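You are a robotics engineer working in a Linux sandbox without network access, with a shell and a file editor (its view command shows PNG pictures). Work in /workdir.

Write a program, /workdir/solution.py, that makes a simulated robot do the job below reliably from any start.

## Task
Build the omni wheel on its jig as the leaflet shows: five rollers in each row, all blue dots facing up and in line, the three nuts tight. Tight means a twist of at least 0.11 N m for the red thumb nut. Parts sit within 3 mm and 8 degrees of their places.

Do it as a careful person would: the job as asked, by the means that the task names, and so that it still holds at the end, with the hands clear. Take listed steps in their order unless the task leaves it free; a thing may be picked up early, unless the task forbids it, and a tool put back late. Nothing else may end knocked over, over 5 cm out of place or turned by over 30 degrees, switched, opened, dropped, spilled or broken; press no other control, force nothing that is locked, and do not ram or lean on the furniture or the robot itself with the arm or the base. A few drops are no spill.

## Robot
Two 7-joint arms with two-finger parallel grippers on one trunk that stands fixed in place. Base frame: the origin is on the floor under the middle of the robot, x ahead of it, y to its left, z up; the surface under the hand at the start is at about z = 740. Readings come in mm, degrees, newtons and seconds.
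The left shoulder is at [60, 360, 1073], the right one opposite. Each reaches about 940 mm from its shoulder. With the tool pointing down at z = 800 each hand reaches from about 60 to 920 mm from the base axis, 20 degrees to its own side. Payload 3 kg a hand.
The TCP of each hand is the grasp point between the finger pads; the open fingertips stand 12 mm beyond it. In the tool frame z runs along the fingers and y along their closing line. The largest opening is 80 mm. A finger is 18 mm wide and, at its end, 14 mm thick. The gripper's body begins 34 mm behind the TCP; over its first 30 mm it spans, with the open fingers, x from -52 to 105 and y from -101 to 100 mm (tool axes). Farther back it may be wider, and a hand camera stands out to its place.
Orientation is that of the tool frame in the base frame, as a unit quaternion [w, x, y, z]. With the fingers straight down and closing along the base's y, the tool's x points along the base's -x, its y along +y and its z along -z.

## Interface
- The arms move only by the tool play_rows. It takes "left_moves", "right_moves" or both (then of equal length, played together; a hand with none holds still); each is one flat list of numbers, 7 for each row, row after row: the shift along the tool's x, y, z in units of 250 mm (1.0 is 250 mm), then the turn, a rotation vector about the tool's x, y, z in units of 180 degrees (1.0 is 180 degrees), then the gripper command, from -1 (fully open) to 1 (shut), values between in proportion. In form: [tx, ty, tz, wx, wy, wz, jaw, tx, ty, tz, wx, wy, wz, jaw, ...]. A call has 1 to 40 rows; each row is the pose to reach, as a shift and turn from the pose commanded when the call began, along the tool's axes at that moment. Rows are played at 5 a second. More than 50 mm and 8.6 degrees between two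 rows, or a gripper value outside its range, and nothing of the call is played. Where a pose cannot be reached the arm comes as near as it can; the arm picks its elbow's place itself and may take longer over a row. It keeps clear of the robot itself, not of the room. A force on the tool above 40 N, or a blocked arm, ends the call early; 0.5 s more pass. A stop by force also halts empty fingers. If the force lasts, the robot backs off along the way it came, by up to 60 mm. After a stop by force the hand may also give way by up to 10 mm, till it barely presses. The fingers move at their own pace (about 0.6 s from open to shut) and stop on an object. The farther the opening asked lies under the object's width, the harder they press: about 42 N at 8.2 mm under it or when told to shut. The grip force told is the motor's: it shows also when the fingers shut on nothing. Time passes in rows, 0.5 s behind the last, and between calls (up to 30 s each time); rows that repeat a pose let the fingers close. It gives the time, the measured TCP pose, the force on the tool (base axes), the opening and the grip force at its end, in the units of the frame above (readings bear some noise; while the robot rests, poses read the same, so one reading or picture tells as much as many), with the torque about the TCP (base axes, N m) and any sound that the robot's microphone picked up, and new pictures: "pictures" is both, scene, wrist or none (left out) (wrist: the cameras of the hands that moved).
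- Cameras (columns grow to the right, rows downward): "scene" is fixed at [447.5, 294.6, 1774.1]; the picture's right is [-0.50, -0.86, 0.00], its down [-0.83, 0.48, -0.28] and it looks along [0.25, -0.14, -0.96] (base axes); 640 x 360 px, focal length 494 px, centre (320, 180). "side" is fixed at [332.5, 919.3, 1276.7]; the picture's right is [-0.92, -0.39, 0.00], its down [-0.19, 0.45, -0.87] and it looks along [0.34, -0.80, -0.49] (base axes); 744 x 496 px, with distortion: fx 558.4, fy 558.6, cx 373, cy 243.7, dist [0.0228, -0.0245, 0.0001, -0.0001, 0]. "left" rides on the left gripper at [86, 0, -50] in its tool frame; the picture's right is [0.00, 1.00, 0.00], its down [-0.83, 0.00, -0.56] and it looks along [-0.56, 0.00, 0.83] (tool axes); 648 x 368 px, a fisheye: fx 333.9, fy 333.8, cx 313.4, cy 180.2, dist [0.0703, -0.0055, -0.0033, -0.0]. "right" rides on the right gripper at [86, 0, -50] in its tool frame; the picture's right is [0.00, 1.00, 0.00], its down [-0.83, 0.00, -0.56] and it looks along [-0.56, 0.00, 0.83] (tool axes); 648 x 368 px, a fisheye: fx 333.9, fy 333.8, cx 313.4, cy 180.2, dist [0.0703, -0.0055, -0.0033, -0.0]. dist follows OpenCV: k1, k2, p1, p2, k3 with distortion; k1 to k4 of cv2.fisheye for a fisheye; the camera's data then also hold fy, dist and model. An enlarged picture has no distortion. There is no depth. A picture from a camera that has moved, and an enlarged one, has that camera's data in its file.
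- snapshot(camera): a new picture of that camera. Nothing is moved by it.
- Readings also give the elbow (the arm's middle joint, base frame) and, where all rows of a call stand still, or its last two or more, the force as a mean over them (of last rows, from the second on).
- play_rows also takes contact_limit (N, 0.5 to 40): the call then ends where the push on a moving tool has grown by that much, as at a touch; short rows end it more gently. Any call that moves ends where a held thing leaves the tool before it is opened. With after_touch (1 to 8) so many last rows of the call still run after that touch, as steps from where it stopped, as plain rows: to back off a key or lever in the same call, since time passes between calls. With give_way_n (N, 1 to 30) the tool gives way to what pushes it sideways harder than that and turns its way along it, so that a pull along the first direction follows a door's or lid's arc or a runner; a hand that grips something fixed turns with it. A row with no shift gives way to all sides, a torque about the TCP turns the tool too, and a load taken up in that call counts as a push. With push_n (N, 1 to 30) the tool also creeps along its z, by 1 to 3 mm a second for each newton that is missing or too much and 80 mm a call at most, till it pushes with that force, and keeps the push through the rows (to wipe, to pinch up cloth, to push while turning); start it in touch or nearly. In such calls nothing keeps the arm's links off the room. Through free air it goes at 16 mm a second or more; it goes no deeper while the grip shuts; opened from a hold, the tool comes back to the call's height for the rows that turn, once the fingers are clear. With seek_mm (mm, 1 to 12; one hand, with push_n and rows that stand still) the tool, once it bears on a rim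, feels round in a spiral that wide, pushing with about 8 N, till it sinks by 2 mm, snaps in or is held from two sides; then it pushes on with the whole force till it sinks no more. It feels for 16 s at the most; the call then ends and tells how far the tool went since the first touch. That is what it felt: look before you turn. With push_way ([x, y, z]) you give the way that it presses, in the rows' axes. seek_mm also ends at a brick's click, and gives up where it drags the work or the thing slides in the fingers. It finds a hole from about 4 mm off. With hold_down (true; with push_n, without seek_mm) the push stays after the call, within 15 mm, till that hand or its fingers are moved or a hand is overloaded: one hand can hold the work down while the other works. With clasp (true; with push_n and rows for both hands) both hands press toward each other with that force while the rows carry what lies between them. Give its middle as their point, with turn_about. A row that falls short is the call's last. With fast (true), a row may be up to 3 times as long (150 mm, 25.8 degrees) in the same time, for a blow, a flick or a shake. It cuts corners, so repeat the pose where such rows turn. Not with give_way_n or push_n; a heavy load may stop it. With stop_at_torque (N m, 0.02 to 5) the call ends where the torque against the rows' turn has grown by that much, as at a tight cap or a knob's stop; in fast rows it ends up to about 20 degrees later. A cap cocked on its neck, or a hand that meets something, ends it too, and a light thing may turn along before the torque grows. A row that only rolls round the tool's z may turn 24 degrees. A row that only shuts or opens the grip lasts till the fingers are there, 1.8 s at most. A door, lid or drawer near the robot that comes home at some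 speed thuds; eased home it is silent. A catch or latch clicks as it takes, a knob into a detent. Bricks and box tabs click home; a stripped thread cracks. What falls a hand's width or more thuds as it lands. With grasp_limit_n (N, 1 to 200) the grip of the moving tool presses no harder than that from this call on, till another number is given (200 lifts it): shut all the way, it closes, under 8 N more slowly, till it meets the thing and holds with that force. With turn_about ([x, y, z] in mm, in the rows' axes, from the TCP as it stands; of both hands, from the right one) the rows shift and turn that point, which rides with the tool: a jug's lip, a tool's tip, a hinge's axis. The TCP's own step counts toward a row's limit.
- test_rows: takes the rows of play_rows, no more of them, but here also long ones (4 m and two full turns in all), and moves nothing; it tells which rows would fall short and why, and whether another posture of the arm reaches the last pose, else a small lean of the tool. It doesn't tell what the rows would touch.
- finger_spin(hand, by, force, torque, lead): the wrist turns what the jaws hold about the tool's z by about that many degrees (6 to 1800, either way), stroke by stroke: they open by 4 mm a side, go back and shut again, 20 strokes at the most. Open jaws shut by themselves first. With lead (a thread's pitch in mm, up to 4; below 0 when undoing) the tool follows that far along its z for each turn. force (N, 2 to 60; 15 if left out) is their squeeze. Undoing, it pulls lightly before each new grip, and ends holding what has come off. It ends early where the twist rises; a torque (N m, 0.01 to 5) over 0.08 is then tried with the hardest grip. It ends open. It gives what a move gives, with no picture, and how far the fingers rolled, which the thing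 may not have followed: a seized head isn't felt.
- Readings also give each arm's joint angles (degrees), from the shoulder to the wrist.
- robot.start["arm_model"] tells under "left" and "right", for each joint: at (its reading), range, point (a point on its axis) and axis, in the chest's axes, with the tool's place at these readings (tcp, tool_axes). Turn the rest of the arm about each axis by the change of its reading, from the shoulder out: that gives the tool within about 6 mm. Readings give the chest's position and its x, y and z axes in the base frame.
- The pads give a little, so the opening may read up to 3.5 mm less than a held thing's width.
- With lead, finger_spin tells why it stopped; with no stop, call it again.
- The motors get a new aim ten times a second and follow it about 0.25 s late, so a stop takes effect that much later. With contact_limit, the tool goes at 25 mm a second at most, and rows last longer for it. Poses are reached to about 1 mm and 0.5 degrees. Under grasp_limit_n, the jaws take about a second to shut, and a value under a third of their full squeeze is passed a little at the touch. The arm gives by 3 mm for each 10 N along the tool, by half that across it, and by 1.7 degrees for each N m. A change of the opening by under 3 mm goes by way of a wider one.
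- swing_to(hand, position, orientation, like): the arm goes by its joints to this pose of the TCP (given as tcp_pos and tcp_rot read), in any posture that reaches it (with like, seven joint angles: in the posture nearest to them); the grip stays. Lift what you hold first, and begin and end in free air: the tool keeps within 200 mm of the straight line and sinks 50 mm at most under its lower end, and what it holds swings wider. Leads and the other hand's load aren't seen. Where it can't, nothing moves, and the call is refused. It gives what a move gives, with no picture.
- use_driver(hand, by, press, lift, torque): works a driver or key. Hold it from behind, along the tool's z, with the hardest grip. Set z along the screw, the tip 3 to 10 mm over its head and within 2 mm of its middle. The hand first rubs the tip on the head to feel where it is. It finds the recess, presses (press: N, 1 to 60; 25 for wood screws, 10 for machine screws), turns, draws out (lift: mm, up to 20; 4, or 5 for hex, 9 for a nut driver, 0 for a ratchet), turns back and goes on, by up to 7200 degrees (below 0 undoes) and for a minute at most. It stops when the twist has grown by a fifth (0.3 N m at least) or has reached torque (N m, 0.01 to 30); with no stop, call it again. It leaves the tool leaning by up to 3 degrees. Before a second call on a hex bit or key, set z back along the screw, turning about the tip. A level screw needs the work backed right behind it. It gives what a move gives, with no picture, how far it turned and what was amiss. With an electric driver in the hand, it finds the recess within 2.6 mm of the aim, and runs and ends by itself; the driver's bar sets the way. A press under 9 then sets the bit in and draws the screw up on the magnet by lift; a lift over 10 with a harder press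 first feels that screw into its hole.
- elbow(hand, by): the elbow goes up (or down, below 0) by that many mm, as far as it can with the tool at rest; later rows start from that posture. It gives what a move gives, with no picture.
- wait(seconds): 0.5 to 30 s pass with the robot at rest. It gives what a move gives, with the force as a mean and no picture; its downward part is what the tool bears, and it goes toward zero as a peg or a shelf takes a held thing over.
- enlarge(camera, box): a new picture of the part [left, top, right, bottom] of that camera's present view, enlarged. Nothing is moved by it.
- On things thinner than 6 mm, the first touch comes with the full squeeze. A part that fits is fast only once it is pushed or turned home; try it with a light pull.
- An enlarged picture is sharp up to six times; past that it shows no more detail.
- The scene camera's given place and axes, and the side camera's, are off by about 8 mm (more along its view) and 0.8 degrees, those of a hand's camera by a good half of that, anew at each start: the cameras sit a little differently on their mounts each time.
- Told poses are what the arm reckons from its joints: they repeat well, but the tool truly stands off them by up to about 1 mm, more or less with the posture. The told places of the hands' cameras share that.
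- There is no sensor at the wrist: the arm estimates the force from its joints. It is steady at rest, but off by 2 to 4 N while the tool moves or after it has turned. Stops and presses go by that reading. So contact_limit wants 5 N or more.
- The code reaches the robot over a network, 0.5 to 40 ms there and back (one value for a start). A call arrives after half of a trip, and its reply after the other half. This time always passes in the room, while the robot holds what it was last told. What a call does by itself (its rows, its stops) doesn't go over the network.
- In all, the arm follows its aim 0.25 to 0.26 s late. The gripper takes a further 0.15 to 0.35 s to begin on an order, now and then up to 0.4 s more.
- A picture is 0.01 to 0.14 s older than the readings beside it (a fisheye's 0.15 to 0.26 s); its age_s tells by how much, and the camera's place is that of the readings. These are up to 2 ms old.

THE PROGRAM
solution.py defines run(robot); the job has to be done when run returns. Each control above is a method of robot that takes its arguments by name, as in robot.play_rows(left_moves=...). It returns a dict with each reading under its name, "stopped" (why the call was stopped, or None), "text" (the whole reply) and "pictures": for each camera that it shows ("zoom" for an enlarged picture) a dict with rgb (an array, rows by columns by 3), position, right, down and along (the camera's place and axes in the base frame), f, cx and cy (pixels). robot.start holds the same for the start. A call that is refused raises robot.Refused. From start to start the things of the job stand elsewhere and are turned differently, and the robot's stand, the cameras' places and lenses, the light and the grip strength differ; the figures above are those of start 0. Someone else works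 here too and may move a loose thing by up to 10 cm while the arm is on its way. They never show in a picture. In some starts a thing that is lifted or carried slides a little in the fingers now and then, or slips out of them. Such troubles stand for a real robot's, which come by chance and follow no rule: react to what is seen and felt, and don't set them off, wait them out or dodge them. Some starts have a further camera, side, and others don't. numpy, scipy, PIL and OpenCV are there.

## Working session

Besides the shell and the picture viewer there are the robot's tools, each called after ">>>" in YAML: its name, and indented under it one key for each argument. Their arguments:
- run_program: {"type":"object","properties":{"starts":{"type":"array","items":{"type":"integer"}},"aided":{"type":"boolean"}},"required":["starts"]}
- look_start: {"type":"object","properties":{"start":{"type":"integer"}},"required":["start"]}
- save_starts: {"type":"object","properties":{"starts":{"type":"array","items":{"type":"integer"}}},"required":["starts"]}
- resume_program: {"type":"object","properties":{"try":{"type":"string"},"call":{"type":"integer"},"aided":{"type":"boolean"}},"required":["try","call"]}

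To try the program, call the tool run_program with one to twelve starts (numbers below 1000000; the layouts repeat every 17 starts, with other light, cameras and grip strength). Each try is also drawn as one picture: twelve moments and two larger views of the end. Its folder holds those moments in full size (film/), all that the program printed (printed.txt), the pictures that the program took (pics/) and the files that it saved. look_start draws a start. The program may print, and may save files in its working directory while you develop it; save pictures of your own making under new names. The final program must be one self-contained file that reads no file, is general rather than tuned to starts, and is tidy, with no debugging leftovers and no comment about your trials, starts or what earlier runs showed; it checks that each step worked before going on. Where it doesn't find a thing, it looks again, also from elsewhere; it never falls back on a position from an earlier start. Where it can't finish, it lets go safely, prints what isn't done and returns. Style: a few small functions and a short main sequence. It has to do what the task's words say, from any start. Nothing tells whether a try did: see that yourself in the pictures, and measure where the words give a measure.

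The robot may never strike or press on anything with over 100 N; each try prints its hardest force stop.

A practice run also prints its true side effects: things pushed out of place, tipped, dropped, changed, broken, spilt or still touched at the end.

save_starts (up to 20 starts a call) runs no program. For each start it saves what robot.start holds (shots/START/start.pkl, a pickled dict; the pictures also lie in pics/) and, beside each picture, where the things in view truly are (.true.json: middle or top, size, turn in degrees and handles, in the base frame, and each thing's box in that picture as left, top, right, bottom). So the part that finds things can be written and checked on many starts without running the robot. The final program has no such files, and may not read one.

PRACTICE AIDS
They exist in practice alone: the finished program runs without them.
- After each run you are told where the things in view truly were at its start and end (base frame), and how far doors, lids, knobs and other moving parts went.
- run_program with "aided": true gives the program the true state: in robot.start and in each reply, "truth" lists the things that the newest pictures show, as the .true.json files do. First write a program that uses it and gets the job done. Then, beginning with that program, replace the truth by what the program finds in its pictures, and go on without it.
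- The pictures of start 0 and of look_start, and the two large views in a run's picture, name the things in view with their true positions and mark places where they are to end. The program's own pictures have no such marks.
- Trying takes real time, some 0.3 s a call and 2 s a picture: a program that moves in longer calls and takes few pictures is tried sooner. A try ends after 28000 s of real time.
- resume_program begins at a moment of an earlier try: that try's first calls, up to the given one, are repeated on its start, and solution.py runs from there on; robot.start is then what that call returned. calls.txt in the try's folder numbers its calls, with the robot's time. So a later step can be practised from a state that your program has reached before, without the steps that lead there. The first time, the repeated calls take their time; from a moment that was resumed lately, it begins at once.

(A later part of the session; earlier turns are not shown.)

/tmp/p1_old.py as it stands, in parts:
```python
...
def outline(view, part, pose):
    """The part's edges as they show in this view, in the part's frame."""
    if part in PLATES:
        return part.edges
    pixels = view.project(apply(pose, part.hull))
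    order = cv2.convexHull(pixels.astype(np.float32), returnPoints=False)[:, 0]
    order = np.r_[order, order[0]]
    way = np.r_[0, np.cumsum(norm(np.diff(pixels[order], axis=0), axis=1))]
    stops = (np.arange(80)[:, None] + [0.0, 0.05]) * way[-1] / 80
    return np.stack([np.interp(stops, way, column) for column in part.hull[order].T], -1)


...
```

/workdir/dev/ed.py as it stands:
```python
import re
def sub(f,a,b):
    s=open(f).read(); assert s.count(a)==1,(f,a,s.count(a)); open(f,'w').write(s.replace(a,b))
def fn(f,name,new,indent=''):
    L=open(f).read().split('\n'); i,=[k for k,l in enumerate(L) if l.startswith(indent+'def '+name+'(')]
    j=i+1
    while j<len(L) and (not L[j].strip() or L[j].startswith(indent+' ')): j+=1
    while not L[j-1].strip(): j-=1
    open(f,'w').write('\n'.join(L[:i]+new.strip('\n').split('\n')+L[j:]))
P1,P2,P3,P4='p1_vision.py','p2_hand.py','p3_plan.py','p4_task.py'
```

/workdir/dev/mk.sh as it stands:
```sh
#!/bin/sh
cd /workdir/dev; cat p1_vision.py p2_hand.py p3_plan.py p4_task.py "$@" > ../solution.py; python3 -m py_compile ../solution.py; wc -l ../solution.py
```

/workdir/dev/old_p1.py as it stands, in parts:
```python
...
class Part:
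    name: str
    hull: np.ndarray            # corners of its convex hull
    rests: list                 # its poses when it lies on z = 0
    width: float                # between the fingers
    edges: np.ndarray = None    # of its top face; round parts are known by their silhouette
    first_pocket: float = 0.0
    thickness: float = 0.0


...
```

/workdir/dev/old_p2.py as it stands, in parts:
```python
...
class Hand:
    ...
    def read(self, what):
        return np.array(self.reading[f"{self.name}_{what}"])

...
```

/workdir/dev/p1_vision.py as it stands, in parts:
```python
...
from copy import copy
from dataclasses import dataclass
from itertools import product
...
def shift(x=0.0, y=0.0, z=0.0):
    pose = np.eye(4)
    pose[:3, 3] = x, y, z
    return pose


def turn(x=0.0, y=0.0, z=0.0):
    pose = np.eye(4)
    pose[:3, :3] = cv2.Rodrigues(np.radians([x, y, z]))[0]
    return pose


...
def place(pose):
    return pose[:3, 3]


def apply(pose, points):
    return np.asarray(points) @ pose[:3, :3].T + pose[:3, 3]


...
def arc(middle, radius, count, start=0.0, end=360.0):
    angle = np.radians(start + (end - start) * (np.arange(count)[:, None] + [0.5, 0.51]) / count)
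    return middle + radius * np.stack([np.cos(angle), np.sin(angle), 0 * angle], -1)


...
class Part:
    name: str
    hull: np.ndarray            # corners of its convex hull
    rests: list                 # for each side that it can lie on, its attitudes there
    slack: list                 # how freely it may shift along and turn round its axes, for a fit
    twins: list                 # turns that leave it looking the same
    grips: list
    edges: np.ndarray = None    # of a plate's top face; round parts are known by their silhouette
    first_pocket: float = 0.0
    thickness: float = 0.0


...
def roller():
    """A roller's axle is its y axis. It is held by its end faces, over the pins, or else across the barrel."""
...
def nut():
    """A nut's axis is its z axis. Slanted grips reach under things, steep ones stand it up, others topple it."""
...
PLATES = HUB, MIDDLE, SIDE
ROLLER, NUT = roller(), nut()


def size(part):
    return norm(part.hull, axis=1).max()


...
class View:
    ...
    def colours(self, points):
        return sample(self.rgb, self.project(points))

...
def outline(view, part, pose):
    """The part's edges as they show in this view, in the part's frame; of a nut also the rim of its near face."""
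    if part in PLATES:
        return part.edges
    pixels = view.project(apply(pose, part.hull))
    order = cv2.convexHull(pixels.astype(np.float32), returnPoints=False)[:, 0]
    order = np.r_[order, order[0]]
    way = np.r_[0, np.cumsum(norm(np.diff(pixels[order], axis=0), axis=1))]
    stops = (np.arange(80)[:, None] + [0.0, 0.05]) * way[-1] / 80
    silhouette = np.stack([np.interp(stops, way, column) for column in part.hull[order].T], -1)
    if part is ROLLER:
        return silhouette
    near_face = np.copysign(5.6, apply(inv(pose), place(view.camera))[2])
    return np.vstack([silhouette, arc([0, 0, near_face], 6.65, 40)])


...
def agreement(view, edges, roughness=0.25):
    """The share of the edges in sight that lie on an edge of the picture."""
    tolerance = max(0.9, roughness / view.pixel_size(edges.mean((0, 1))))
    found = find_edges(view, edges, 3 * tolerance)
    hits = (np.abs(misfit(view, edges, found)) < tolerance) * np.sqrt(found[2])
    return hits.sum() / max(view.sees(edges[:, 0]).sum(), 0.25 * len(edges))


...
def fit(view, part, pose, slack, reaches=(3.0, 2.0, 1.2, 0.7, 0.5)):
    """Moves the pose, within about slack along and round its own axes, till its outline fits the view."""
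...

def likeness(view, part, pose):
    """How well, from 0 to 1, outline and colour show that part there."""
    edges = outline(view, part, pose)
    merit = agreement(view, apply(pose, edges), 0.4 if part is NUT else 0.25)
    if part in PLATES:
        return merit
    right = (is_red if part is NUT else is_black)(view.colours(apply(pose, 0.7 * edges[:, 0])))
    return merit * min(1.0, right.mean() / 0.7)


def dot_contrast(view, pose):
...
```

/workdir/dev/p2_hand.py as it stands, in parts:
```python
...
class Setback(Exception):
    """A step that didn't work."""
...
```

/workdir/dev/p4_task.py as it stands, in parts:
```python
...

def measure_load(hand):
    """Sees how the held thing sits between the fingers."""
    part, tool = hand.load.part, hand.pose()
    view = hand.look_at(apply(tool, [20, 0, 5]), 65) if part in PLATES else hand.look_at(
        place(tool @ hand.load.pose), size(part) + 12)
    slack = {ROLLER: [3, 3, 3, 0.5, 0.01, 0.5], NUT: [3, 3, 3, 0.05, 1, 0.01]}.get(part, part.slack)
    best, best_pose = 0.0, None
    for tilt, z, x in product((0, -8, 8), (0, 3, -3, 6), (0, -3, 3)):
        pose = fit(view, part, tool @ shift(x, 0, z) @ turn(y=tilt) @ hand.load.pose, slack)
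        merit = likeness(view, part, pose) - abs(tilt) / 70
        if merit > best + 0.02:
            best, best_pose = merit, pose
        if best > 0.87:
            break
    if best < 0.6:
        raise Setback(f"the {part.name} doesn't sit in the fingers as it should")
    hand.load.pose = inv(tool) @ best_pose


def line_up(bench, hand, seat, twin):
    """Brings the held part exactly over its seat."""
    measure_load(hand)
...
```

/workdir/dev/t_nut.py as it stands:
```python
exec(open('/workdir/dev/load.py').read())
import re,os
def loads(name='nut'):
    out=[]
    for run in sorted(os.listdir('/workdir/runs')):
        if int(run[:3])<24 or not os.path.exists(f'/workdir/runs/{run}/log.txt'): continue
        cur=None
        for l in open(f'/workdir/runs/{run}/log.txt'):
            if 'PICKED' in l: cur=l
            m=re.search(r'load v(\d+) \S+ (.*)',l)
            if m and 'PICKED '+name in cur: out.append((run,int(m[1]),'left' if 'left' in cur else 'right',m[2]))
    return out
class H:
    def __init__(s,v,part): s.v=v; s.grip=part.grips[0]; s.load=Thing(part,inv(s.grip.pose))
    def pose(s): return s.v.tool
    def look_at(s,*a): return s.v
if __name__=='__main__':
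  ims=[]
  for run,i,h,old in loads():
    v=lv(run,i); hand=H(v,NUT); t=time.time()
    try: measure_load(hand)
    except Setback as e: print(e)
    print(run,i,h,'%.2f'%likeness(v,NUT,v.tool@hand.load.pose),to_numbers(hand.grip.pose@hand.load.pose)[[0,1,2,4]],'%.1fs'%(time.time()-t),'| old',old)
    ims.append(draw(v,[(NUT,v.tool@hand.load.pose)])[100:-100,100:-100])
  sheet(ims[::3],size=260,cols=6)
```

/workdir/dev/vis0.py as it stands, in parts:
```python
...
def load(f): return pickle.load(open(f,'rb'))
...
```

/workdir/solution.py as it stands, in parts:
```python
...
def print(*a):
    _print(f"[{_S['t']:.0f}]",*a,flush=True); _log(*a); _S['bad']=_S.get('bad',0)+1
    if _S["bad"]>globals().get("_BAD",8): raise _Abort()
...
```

View /tmp/a.png

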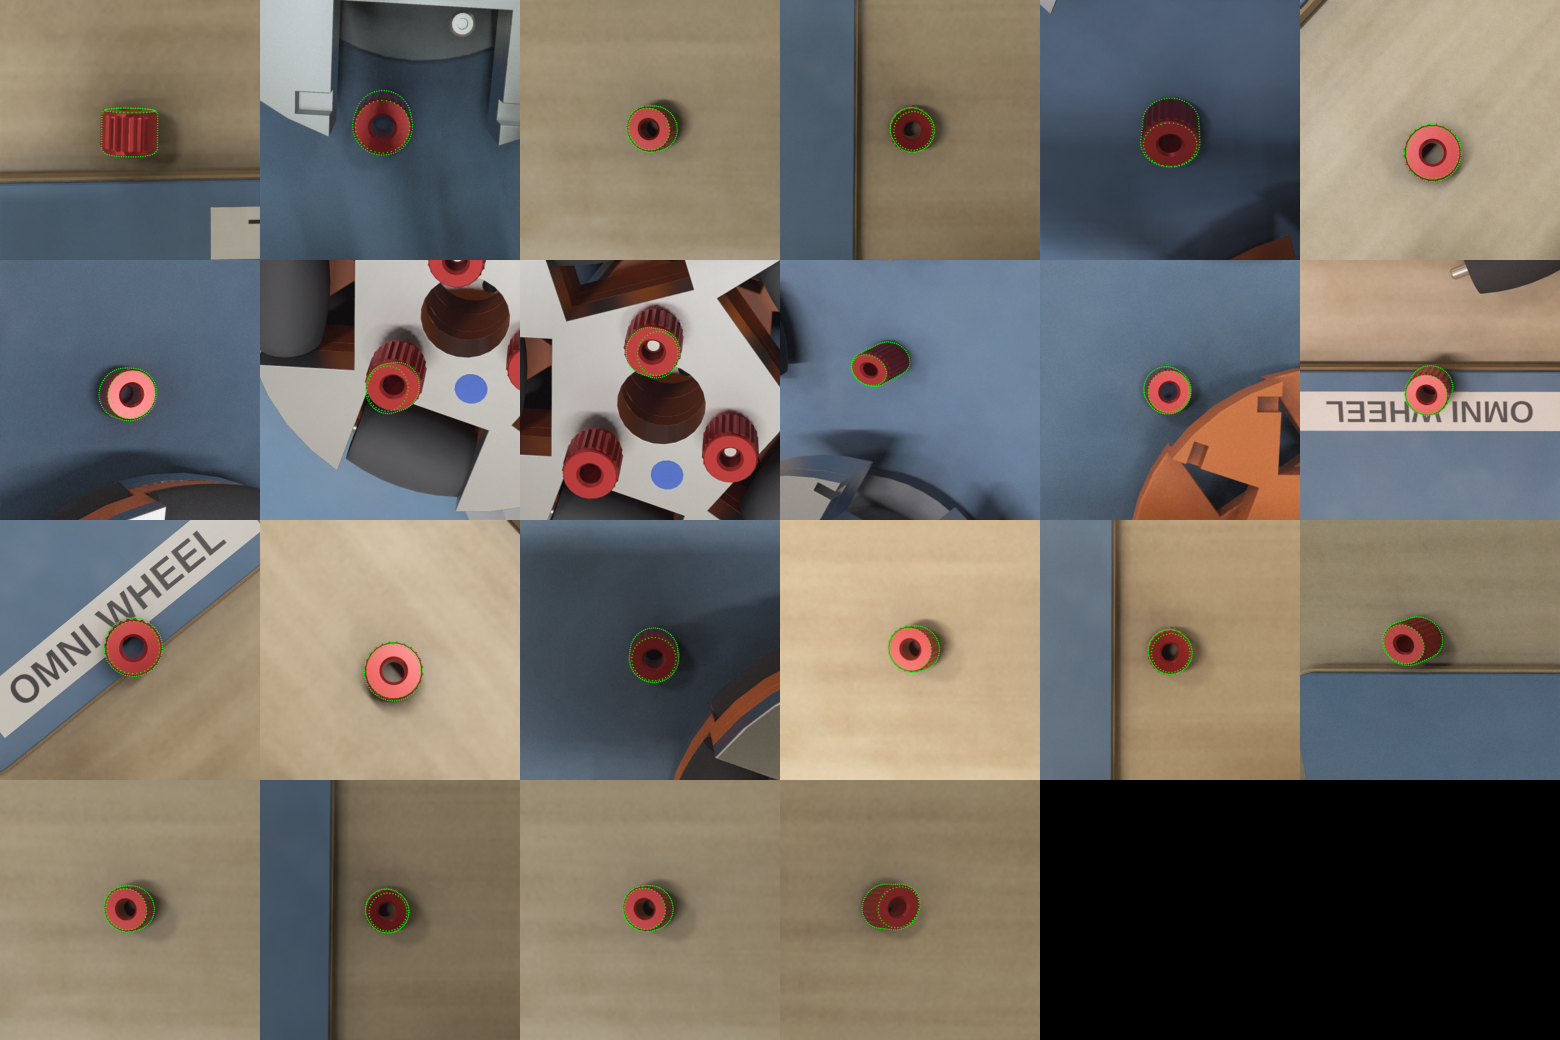

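```bash
cd /workdir/dev; cp /tmp/p1_old.py p1_vision.py; cat > /tmp/e.py <<'E'
from ed import *
sub(P1,'from dataclasses import dataclass','from dataclasses import dataclass, replace')
sub(P1,'''    edges: np.ndarray = None    # of a plate's top face; round parts are known by their silhouette''','''    edges: np.ndarray = None    # of its top face; round parts are known by their silhouette''')
sub(P1,'''ROLLER, NUT = roller(), nut()
''','''ROLLER, NUT = roller(), nut()
HELD_NUT = replace(NUT, edges=arc([0, 0, 5.6], 6.65, 40))     # between the fingers, only its top face tells its tilt
''')
sub(P1,'''    return np.stack([np.interp(stops, way, column) for column in part.hull[order].T], -1)
''','''    silhouette = np.stack([np.interp(stops, way, column) for column in part.hull[order].T], -1)
    return silhouette if part.edges is None else np.vstack([silhouette, part.edges])
''')
fn(P1,'likeness','''
def likeness(view, part, pose):
    """How well, from 0 to 1, outline and colour show that part there."""
    edges, is_nut = outline(view, part, pose), part in (NUT, HELD_NUT)
    merit = agreement(view, apply(pose, edges), 0.4 if is_nut else 0.25)
    if part in PLATES:
        return merit
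    right = (is_red if is_nut else is_black)(view.colours(apply(pose, 0.7 * edges[:, 0])))
    return merit * min(1.0, right.mean() / 0.7)
''')
fn(P4,'measure_load','''
def measure_load(hand):
    """Sees how the held thing sits between the fingers."""
    part, tool = HELD_NUT if hand.load.part is NUT else hand.load.part, hand.pose()
    if part in PLATES:
        view = hand.look_at(apply(tool, [20, 0, 5]), 65)
    else:
        view = hand.look_at(place(tool @ hand.load.pose), size(part) + 12)
    slack = {ROLLER: [3, 3, 3, 0.5, 0.01, 0.5], HELD_NUT: [3, 3, 3, 0.05, 1, 0.01]}.get(part, part.slack)
    best, best_pose = 0.0, None
    for tilt, z, x in product((0, -8, 8), (0, 3, -3, 6), (0, -3, 3)):
        pose = fit(view, part, tool @ shift(x, 0, z) @ turn(y=tilt) @ hand.load.pose, slack)
        merit = likeness(view, part, pose) - abs(tilt) / 70
        if merit > best + 0.02:
            best, best_pose = merit, pose
        if best > 0.87:
            break
    if best < 0.6:
        raise Setback(f"the {part.name} doesn't sit in the fingers as it should")
    hand.load.pose = inv(tool) @ best_pose
''')
E
PYTHONPATH=. python3 /tmp/e.py; sed -i 's/likeness(v,NUT/likeness(v,HELD_NUT/' t_nut.py; python3 t_nut.py | grep -v " 0.[01]s"
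cd ../runs; echo roller seats; grep -h "SEAT [0-46-9] \|SEAT 10 " 032_*/log.txt | grep True | awk '{print $7}' | sort -n | head -8 | tr '\n' ' '; echo; grep -h "SEAT [0-46-9] \|SEAT 10 " 032_*/log.txt 027*/log.txt | grep False | awk '{print $7}' | sort -n | tail -5| tr '\n' ' '; echo; grep -c ROCK 032_*/log.txt 027*/log.txt| tr '\n' ' '; echo; grep -h "FITTED" 032_*/log.txt | grep -v roller | cut -c1-150; grep "play" 032_*/log.txt | grep -v "contact'\]" | cut -c1-260
```

```text
024_start25 125 left 0.82 [ 4.66 -1.97 -0.38 -0.96] 1.5s | old [ 4.08 -2.23 -0.04  0.    0.2   0.  ]
024_start25 143 left 0.86 [ 1.49 -0.96 -0.04 -0.82] 1.4s | old [ 0.94 -1.08  0.32 -0.    0.07  0.  ]
027_start2 179 left 0.88 [ 4.34 -1.77 -1.52 11.74] 1.4s | old [ 4.85 -2.13 -2.02 -0.    8.9   0.  ]
032_start31 133 right 0.86 [ 1.92  0.19 -0.79 -0.66] 1.3s | old [ 1.78  0.23 -0.67 -0.    0.05  0.  ]
032_start32 119 left 0.79 [-1.39  1.73 -0.3  -0.1 ] 1.4s | old [ 7.78  2.83 -8.16  0.    0.18  0.  ]
032_start32 140 right 0.84 [ 1.34 -0.15 -1.43 -0.99] 1.4s | old [ 1.28 -0.17 -1.38  0.   -0.34 -0.  ]
032_start40 115 left 0.84 [ 1.71  1.93 -0.92 -1.01] 1.4s | old [-3.45  2.93  2.37  0.    7.74 -0.  ]
032_start40 139 left 0.84 [ 2.53  2.05 -0.6  -0.57] 1.4s | old [ 1.68  2.81 -0.03  0.    0.2   0.  ]
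roller seats
0.60 0.63 0.64 0.65 0.65 0.65 0.66 0.67 
0.17 0.17 0.19 0.21 0.23 
032_start29/log.txt:0 032_start30/log.txt:0 032_start31/log.txt:0 032_start32/log.txt:0 032_start33/log.txt:0 032_start38/log.txt:0 032_start39/log.txt:0 032_start40/log.txt:0 027_start2/log.txt:1 027_start4/log.txt:0 027_start5/log.txt:0 027_start6/log.txt:0 
[273|388] FITTED middle plate 5 left twist 0 [ 0.88 -0.07  3.34  0.08 -0.17  0.06] F [4.1, -0.3, 3.9]
[494|713] FITTED side plate 11 right twist -27 [-0.31 -0.29  7.65 -0.12 -0.39 -0.11] F [1.3, 0.9, 3.4]
[532|795] FITTED nut 13 left twist 3 [-0.22  0.03  5.18  0.28 -0.1  -0.23] F [0.7, -0.5, -0.4]
[696|1443] FITTED nut 14 right twist 184 [-0.28  0.44  5.09 -0.09  0.17 -0.13] F [0.2, -0.3, 0.3]
[858|2099] FITTED nut 12 right twist 127 [-0.16 -0.02  4.76  0.   -0.11 -0.09] F [0.3, 0.2, 0.0]
[291|418] FITTED middle plate 5 left twist -1 [ 0.18 -0.19  0.19  0.16 -0.02  0.21] F [-0.7, -0.1, -0.1]
[481|707] FITTED side plate 11 right twist -26 [-0.12 -0.82  7.47 -0.28 -0.07 -0.31] F [-0.7, -1.7, 1.0]
[553|844] FITTED nut 14 right twist 186 [ 0.08  0.2   5.07 -0.    0.37 -0.03] F [-0.5, -0.7, -0.3]
[702|1483] FITTED nut 13 right twist 121 [-0.16 -0.55  4.92  0.01  0.12 -0.34] F [0.8, 0.0, -0.3]
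[885|2271] FITTED nut 12 right twist 128 [-0.53  0.    4.69 -0.06 -0.41  0.  ] F [-2.2, -1.3, 5.7]
[316|441] FITTED middle plate 5 left twist 25 [ 0.16 -0.51  1.08 -0.14  0.05  0.04] F [0.1, 1.7, -2.5]
[504|717] FITTED side plate 11 right twist 0 [-0.11  0.27  6.5   0.01 -0.13 -0.06] F [-0.6, -1.6, -0.7]
[561|814] FITTED nut 14 right twist 175 [ 0.2   0.23  4.62 -0.2   0.25 -0.01] F [-0.2, -4.1, 4.9]
[729|1544] FITTED nut 13 left twist -8 [-0.33  0.39  4.79  0.25  0.3   0.11] F [0.3, -0.5, 0.8]
[885|2197] FITTED nut 12 right twist 128 [ 0.37 -0.16  4.56  0.02 -0.1  -0.06] F [0.1, -0.6, 0.3]
[254|380] FITTED middle plate 5 left twist -2 [ 0.28 -0.26  0.04 -0.08 -0.12 -0.08] F [-0.8, 0.0, 0.2]
[441|643] FITTED side plate 11 right twist -26 [-0.13  0.01  7.17 -0.01 -0.15 -0.02] F [-0.2, -1.1, 0.4]
[511|778] FITTED nut 14 right twist 185 [ 0.18  0.24  4.83  0.31 -0.14 -0.31] F [0.4, -0.3, 0.4]
[703|1535] FITTED nut 13 right twist 121 [-0.23  0.41  4.58 -0.    0.01 -0.39] F [-0.1, 0.9, 0.5]
[881|2299] FITTED nut 12 right twist 128 [-0.37  0.04  4.69  0.11 -0.3  -0.01] F [0.3, -0.2, 0.1]
[264|402] FITTED middle plate 5 left twist 32 [ 0.06  0.02  0.64 -0.09 -0.3   0.23] F [-1.9, -1.0, 1.5]
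[445|662] FITTED side plate 11 right twist -30 [-0.21 -0.29  6.9   0.04  0.02 -0.03] F [-1.2, -1.1, -0.1]
[494|789] FITTED nut 14 right twist 182 [ 0.92  0.25  4.69 -0.15 -0.05 -0.11] F [-0.6, 0.3, 1.2]
[643|1446] FITTED nut 13 left twist -1 [ 0.21 -0.25  4.87 -0.06  0.03  0.01] F [-0.3, 0.2, 0.6]
[802|2187] FITTED nut 12 right twist 127 [-0.02  0.04  4.66 -0.27 -0.36  0.12] F [0.5, -1.3, 0.1]
[273|411] FITTED middle plate 5 left twist 0 [ 0.36  0.35  0.81  0.33 -0.16 -0.02] F [-0.2, 0.6, -0.2]
[474|734] FITTED side plate 11 right twist -25 [-0.16  0.07  8.26 -0.06  0.13 -0.12] F [-1.1, -0.1, 2.8]
[504|804] FITTED nut 14 right twist 187 [-0.07 -0.18  5.04  0.12  0.04  0.18] F [0.1, 0.0, -0.2]
[648|1365] FITTED nut 13 right twist 121 [ 0.6  -0.44  4.46  0.01 -0.01 -0.14] F [0.4, 0.5, -0.1]
[802|2069] FITTED nut 12 left twist 38 [-0.08  0.45  4.76  0.02  0.1  -0.15] F [-2.1, 1.6, 5.5]
[268|402] FITTED middle plate 5 left twist 32 [ 0.04 -0.18  0.49  0.23  0.2  -0.28] F [-0.9, 0.8, -0.9]
[448|654] FITTED side plate 11 right twist -30 [ 0.14 -0.25  6.42 -0.18  0.06  0.05] F [-2.0, -1.2, -0.4]
[482|741] FITTED nut 13 left twist 1 [-0.02 -0.74  5.05  0.1  -0.24  0.41] F [-2.4, 1.6, 5.7]
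[651|1347] FITTED nut 14 right twist 180 [-0.14  0.2   4.99  0.01  0.11  0.19] F [-0.1, 0.4, 1.0]
[802|1958] FITTED nut 12 left twist 38 [-0.06  0.08  4.49 -0.19 -0.1   0.01] F [-2.4, 0.9, 5.1]
[300|438] FITTED middle plate 5 left twist 25 [ 0.27 -0.27  0.33 -0.13 -0.1  -0.35] F [-1.0, -0.6, -1.9]
[460|691] FITTED side plate 11 right twist 0 [-0.42  0.68  7.05 -0.1   0.2  -0.35] F [-1.3, -1.2, -0.1]
[496|778] FITTED nut 14 right twist 174 [ 0.02  0.28  4.61  0.02  0.3  -0.46] F [0.2, 0.1, -0.3]
[744|1612] FITTED nut 13 left twist -9 [ 0.52  0.04  5.04  0.11  0.   -0.08] F [0.6, -0.5, -0.3]
[888|2268] FITTED nut 12 left twist 38 [-0.67 -0.27  5.21 -0.    0.54 -0.01] F [-0.4, -0.4, 4.9]
032_start29/log.txt:[389|525]   play right False miss [25.35 37.14  3.8   0.07  0.34 -3.56] F [0.5, 0.0, -1.7] w 13.8 ['stopped in row 14 (right hand): the held thing left the tool; the commanded pose is now the measured one']
032_start38/log.txt:[292|438]   play left False miss [49.22 82.23 10.98  0.31  0.27 21.99] F [1.0, -1.1, -0.3] w 0.0 ['stopped in row 12 (left hand): the held thing left the tool; the commanded pose is now the measured one']
```

```bash
cd /workdir/dev; cat > /tmp/fail.py <<'E'


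def line_up(*a): raise ValueError("injected fault")
E
./mk.sh /tmp/fail.py
```

```text
1311 ../solution.py
```

>>> run_program:
  starts: [0]
  aided: true

```text
start 0: the program ran to its end; ended at 174 s after 105 calls; force stops 0; side effects: none; picture: runs/033_start0/film.png
truly, at the start (base frame, mm): orange middle plate middle [747.0, 320.0, 774.0], turned -90.0 degrees; silver side plate middle [748.0, -60.0, 767.0], turned -90.0 degrees; black roller middle [462.0, -35.0, 751.0], turned 173.0 degrees; black roller middle [699.0, 462.0, 759.0], turned 32.0 degrees; black roller middle [628.0, 529.0, 751.0], turned -22.0 degrees; black roller middle [559.0, 150.0, 759.0], turned -120.0 degrees; black roller middle [613.0, 458.0, 759.0], turned -23.0 degrees; black roller middle [471.0, -138.0, 751.0], turned -138.0 degrees; black roller middle [460.0, 66.0, 751.0], turned 129.0 degrees; black roller middle [633.0, -172.0, 759.0], turned -156.0 degrees; black roller middle [785.0, 110.0, 759.0], turned 143.0 degrees; black roller middle [591.0, 21.0, 759.0], turned 6.0 degrees; red thumb nut middle [493.0, 344.0, 747.0], turned -92.0 degrees; red thumb nut middle [700.0, 38.0, 753.0], turned 10.0 degrees; red thumb nut middle [703.0, 230.0, 753.0], turned 94.0 degrees; silver wheel hub middle [674.0, 130.0, 791.0], turned -90.0 degrees
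truly, at the end (base frame, mm): orange middle plate middle [747.0, 320.0, 774.0], turned -90.0 degrees; silver side plate middle [748.0, -60.0, 767.0], turned -90.0 degrees; black roller middle [462.0, -35.0, 751.0], turned 173.0 degrees; black roller middle [697.0, 464.0, 759.0], turned 32.0 degrees; black roller middle [628.0, 529.0, 751.0], turned -22.0 degrees; black roller middle [557.0, 151.0, 759.0], turned -121.0 degrees; black roller middle [614.0, 461.0, 759.0], turned -23.0 degrees; black roller middle [471.0, -138.0, 751.0], turned -138.0 degrees; black roller middle [460.0, 66.0, 751.0], turned 129.0 degrees; black roller middle [632.0, -169.0, 759.0], turned -156.0 degrees; black roller middle [726.0, 130.0, 776.0], turned 90.0 degrees; black roller middle [591.0, 24.0, 759.0], turned 6.0 degrees; red thumb nut middle [493.0, 344.0, 747.0], turned -92.0 degrees; red thumb nut middle [397.0, -100.0, 745.0], turned -29.0 degrees; red thumb nut middle [368.0, 0.0, 745.0], turned 17.0 degrees
Stopped: injected fault. Not done: lower rollers, middle plate, upper rollers, side plate, nuts.
```

```bash
cd /workdir/dev; ./mk.sh; mkdir -p bak5; cp p?_*.py ../solution.py bak5/; python3 - <<'E'
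import ast,re,collections
s=open('/workdir/solution.py').read(); t=ast.parse(s); c=collections.Counter(re.findall(r'\w+',s))
names={n.name for n in ast.walk(t) if isinstance(n,(ast.FunctionDef,ast.ClassDef))}|{n.id for n in ast.walk(t) if isinstance(n,ast.Name)}|{a.name for n in ast.walk(t) if isinstance(n,ast.ImportFrom) for a in n.names}
print('once:',[n for n in names if c[n]==1]); print(max(map(len,s.split('\n'))), sorted(((n.end_lineno-n.lineno+1,n.name) for n in ast.walk(t) if isinstance(n,ast.FunctionDef)),reverse=True)[:6])
print(re.findall(r'.*(?:open\(|truth|pickle|print\().*',s))
E
md5sum ../solution.py
```

```text
1308 ../solution.py
once: ['run', 'map', 'tuple', 'enumerate', 'str', 'getattr']
120 [(36, 'pick'), (25, 'calibrate'), (24, 'route'), (23, 'screw_down'), (23, 'fill_a_seat'), (23, 'advance')]
['            print(f"Trying again: {setback}.")', '        print("The wheel is built.")', '        print(f"Stopped: {trouble}. Not done: {\', \'.join(steps)}.")']
5969591227a05c4e1663d8dc20786f7d  ../solution.py
```

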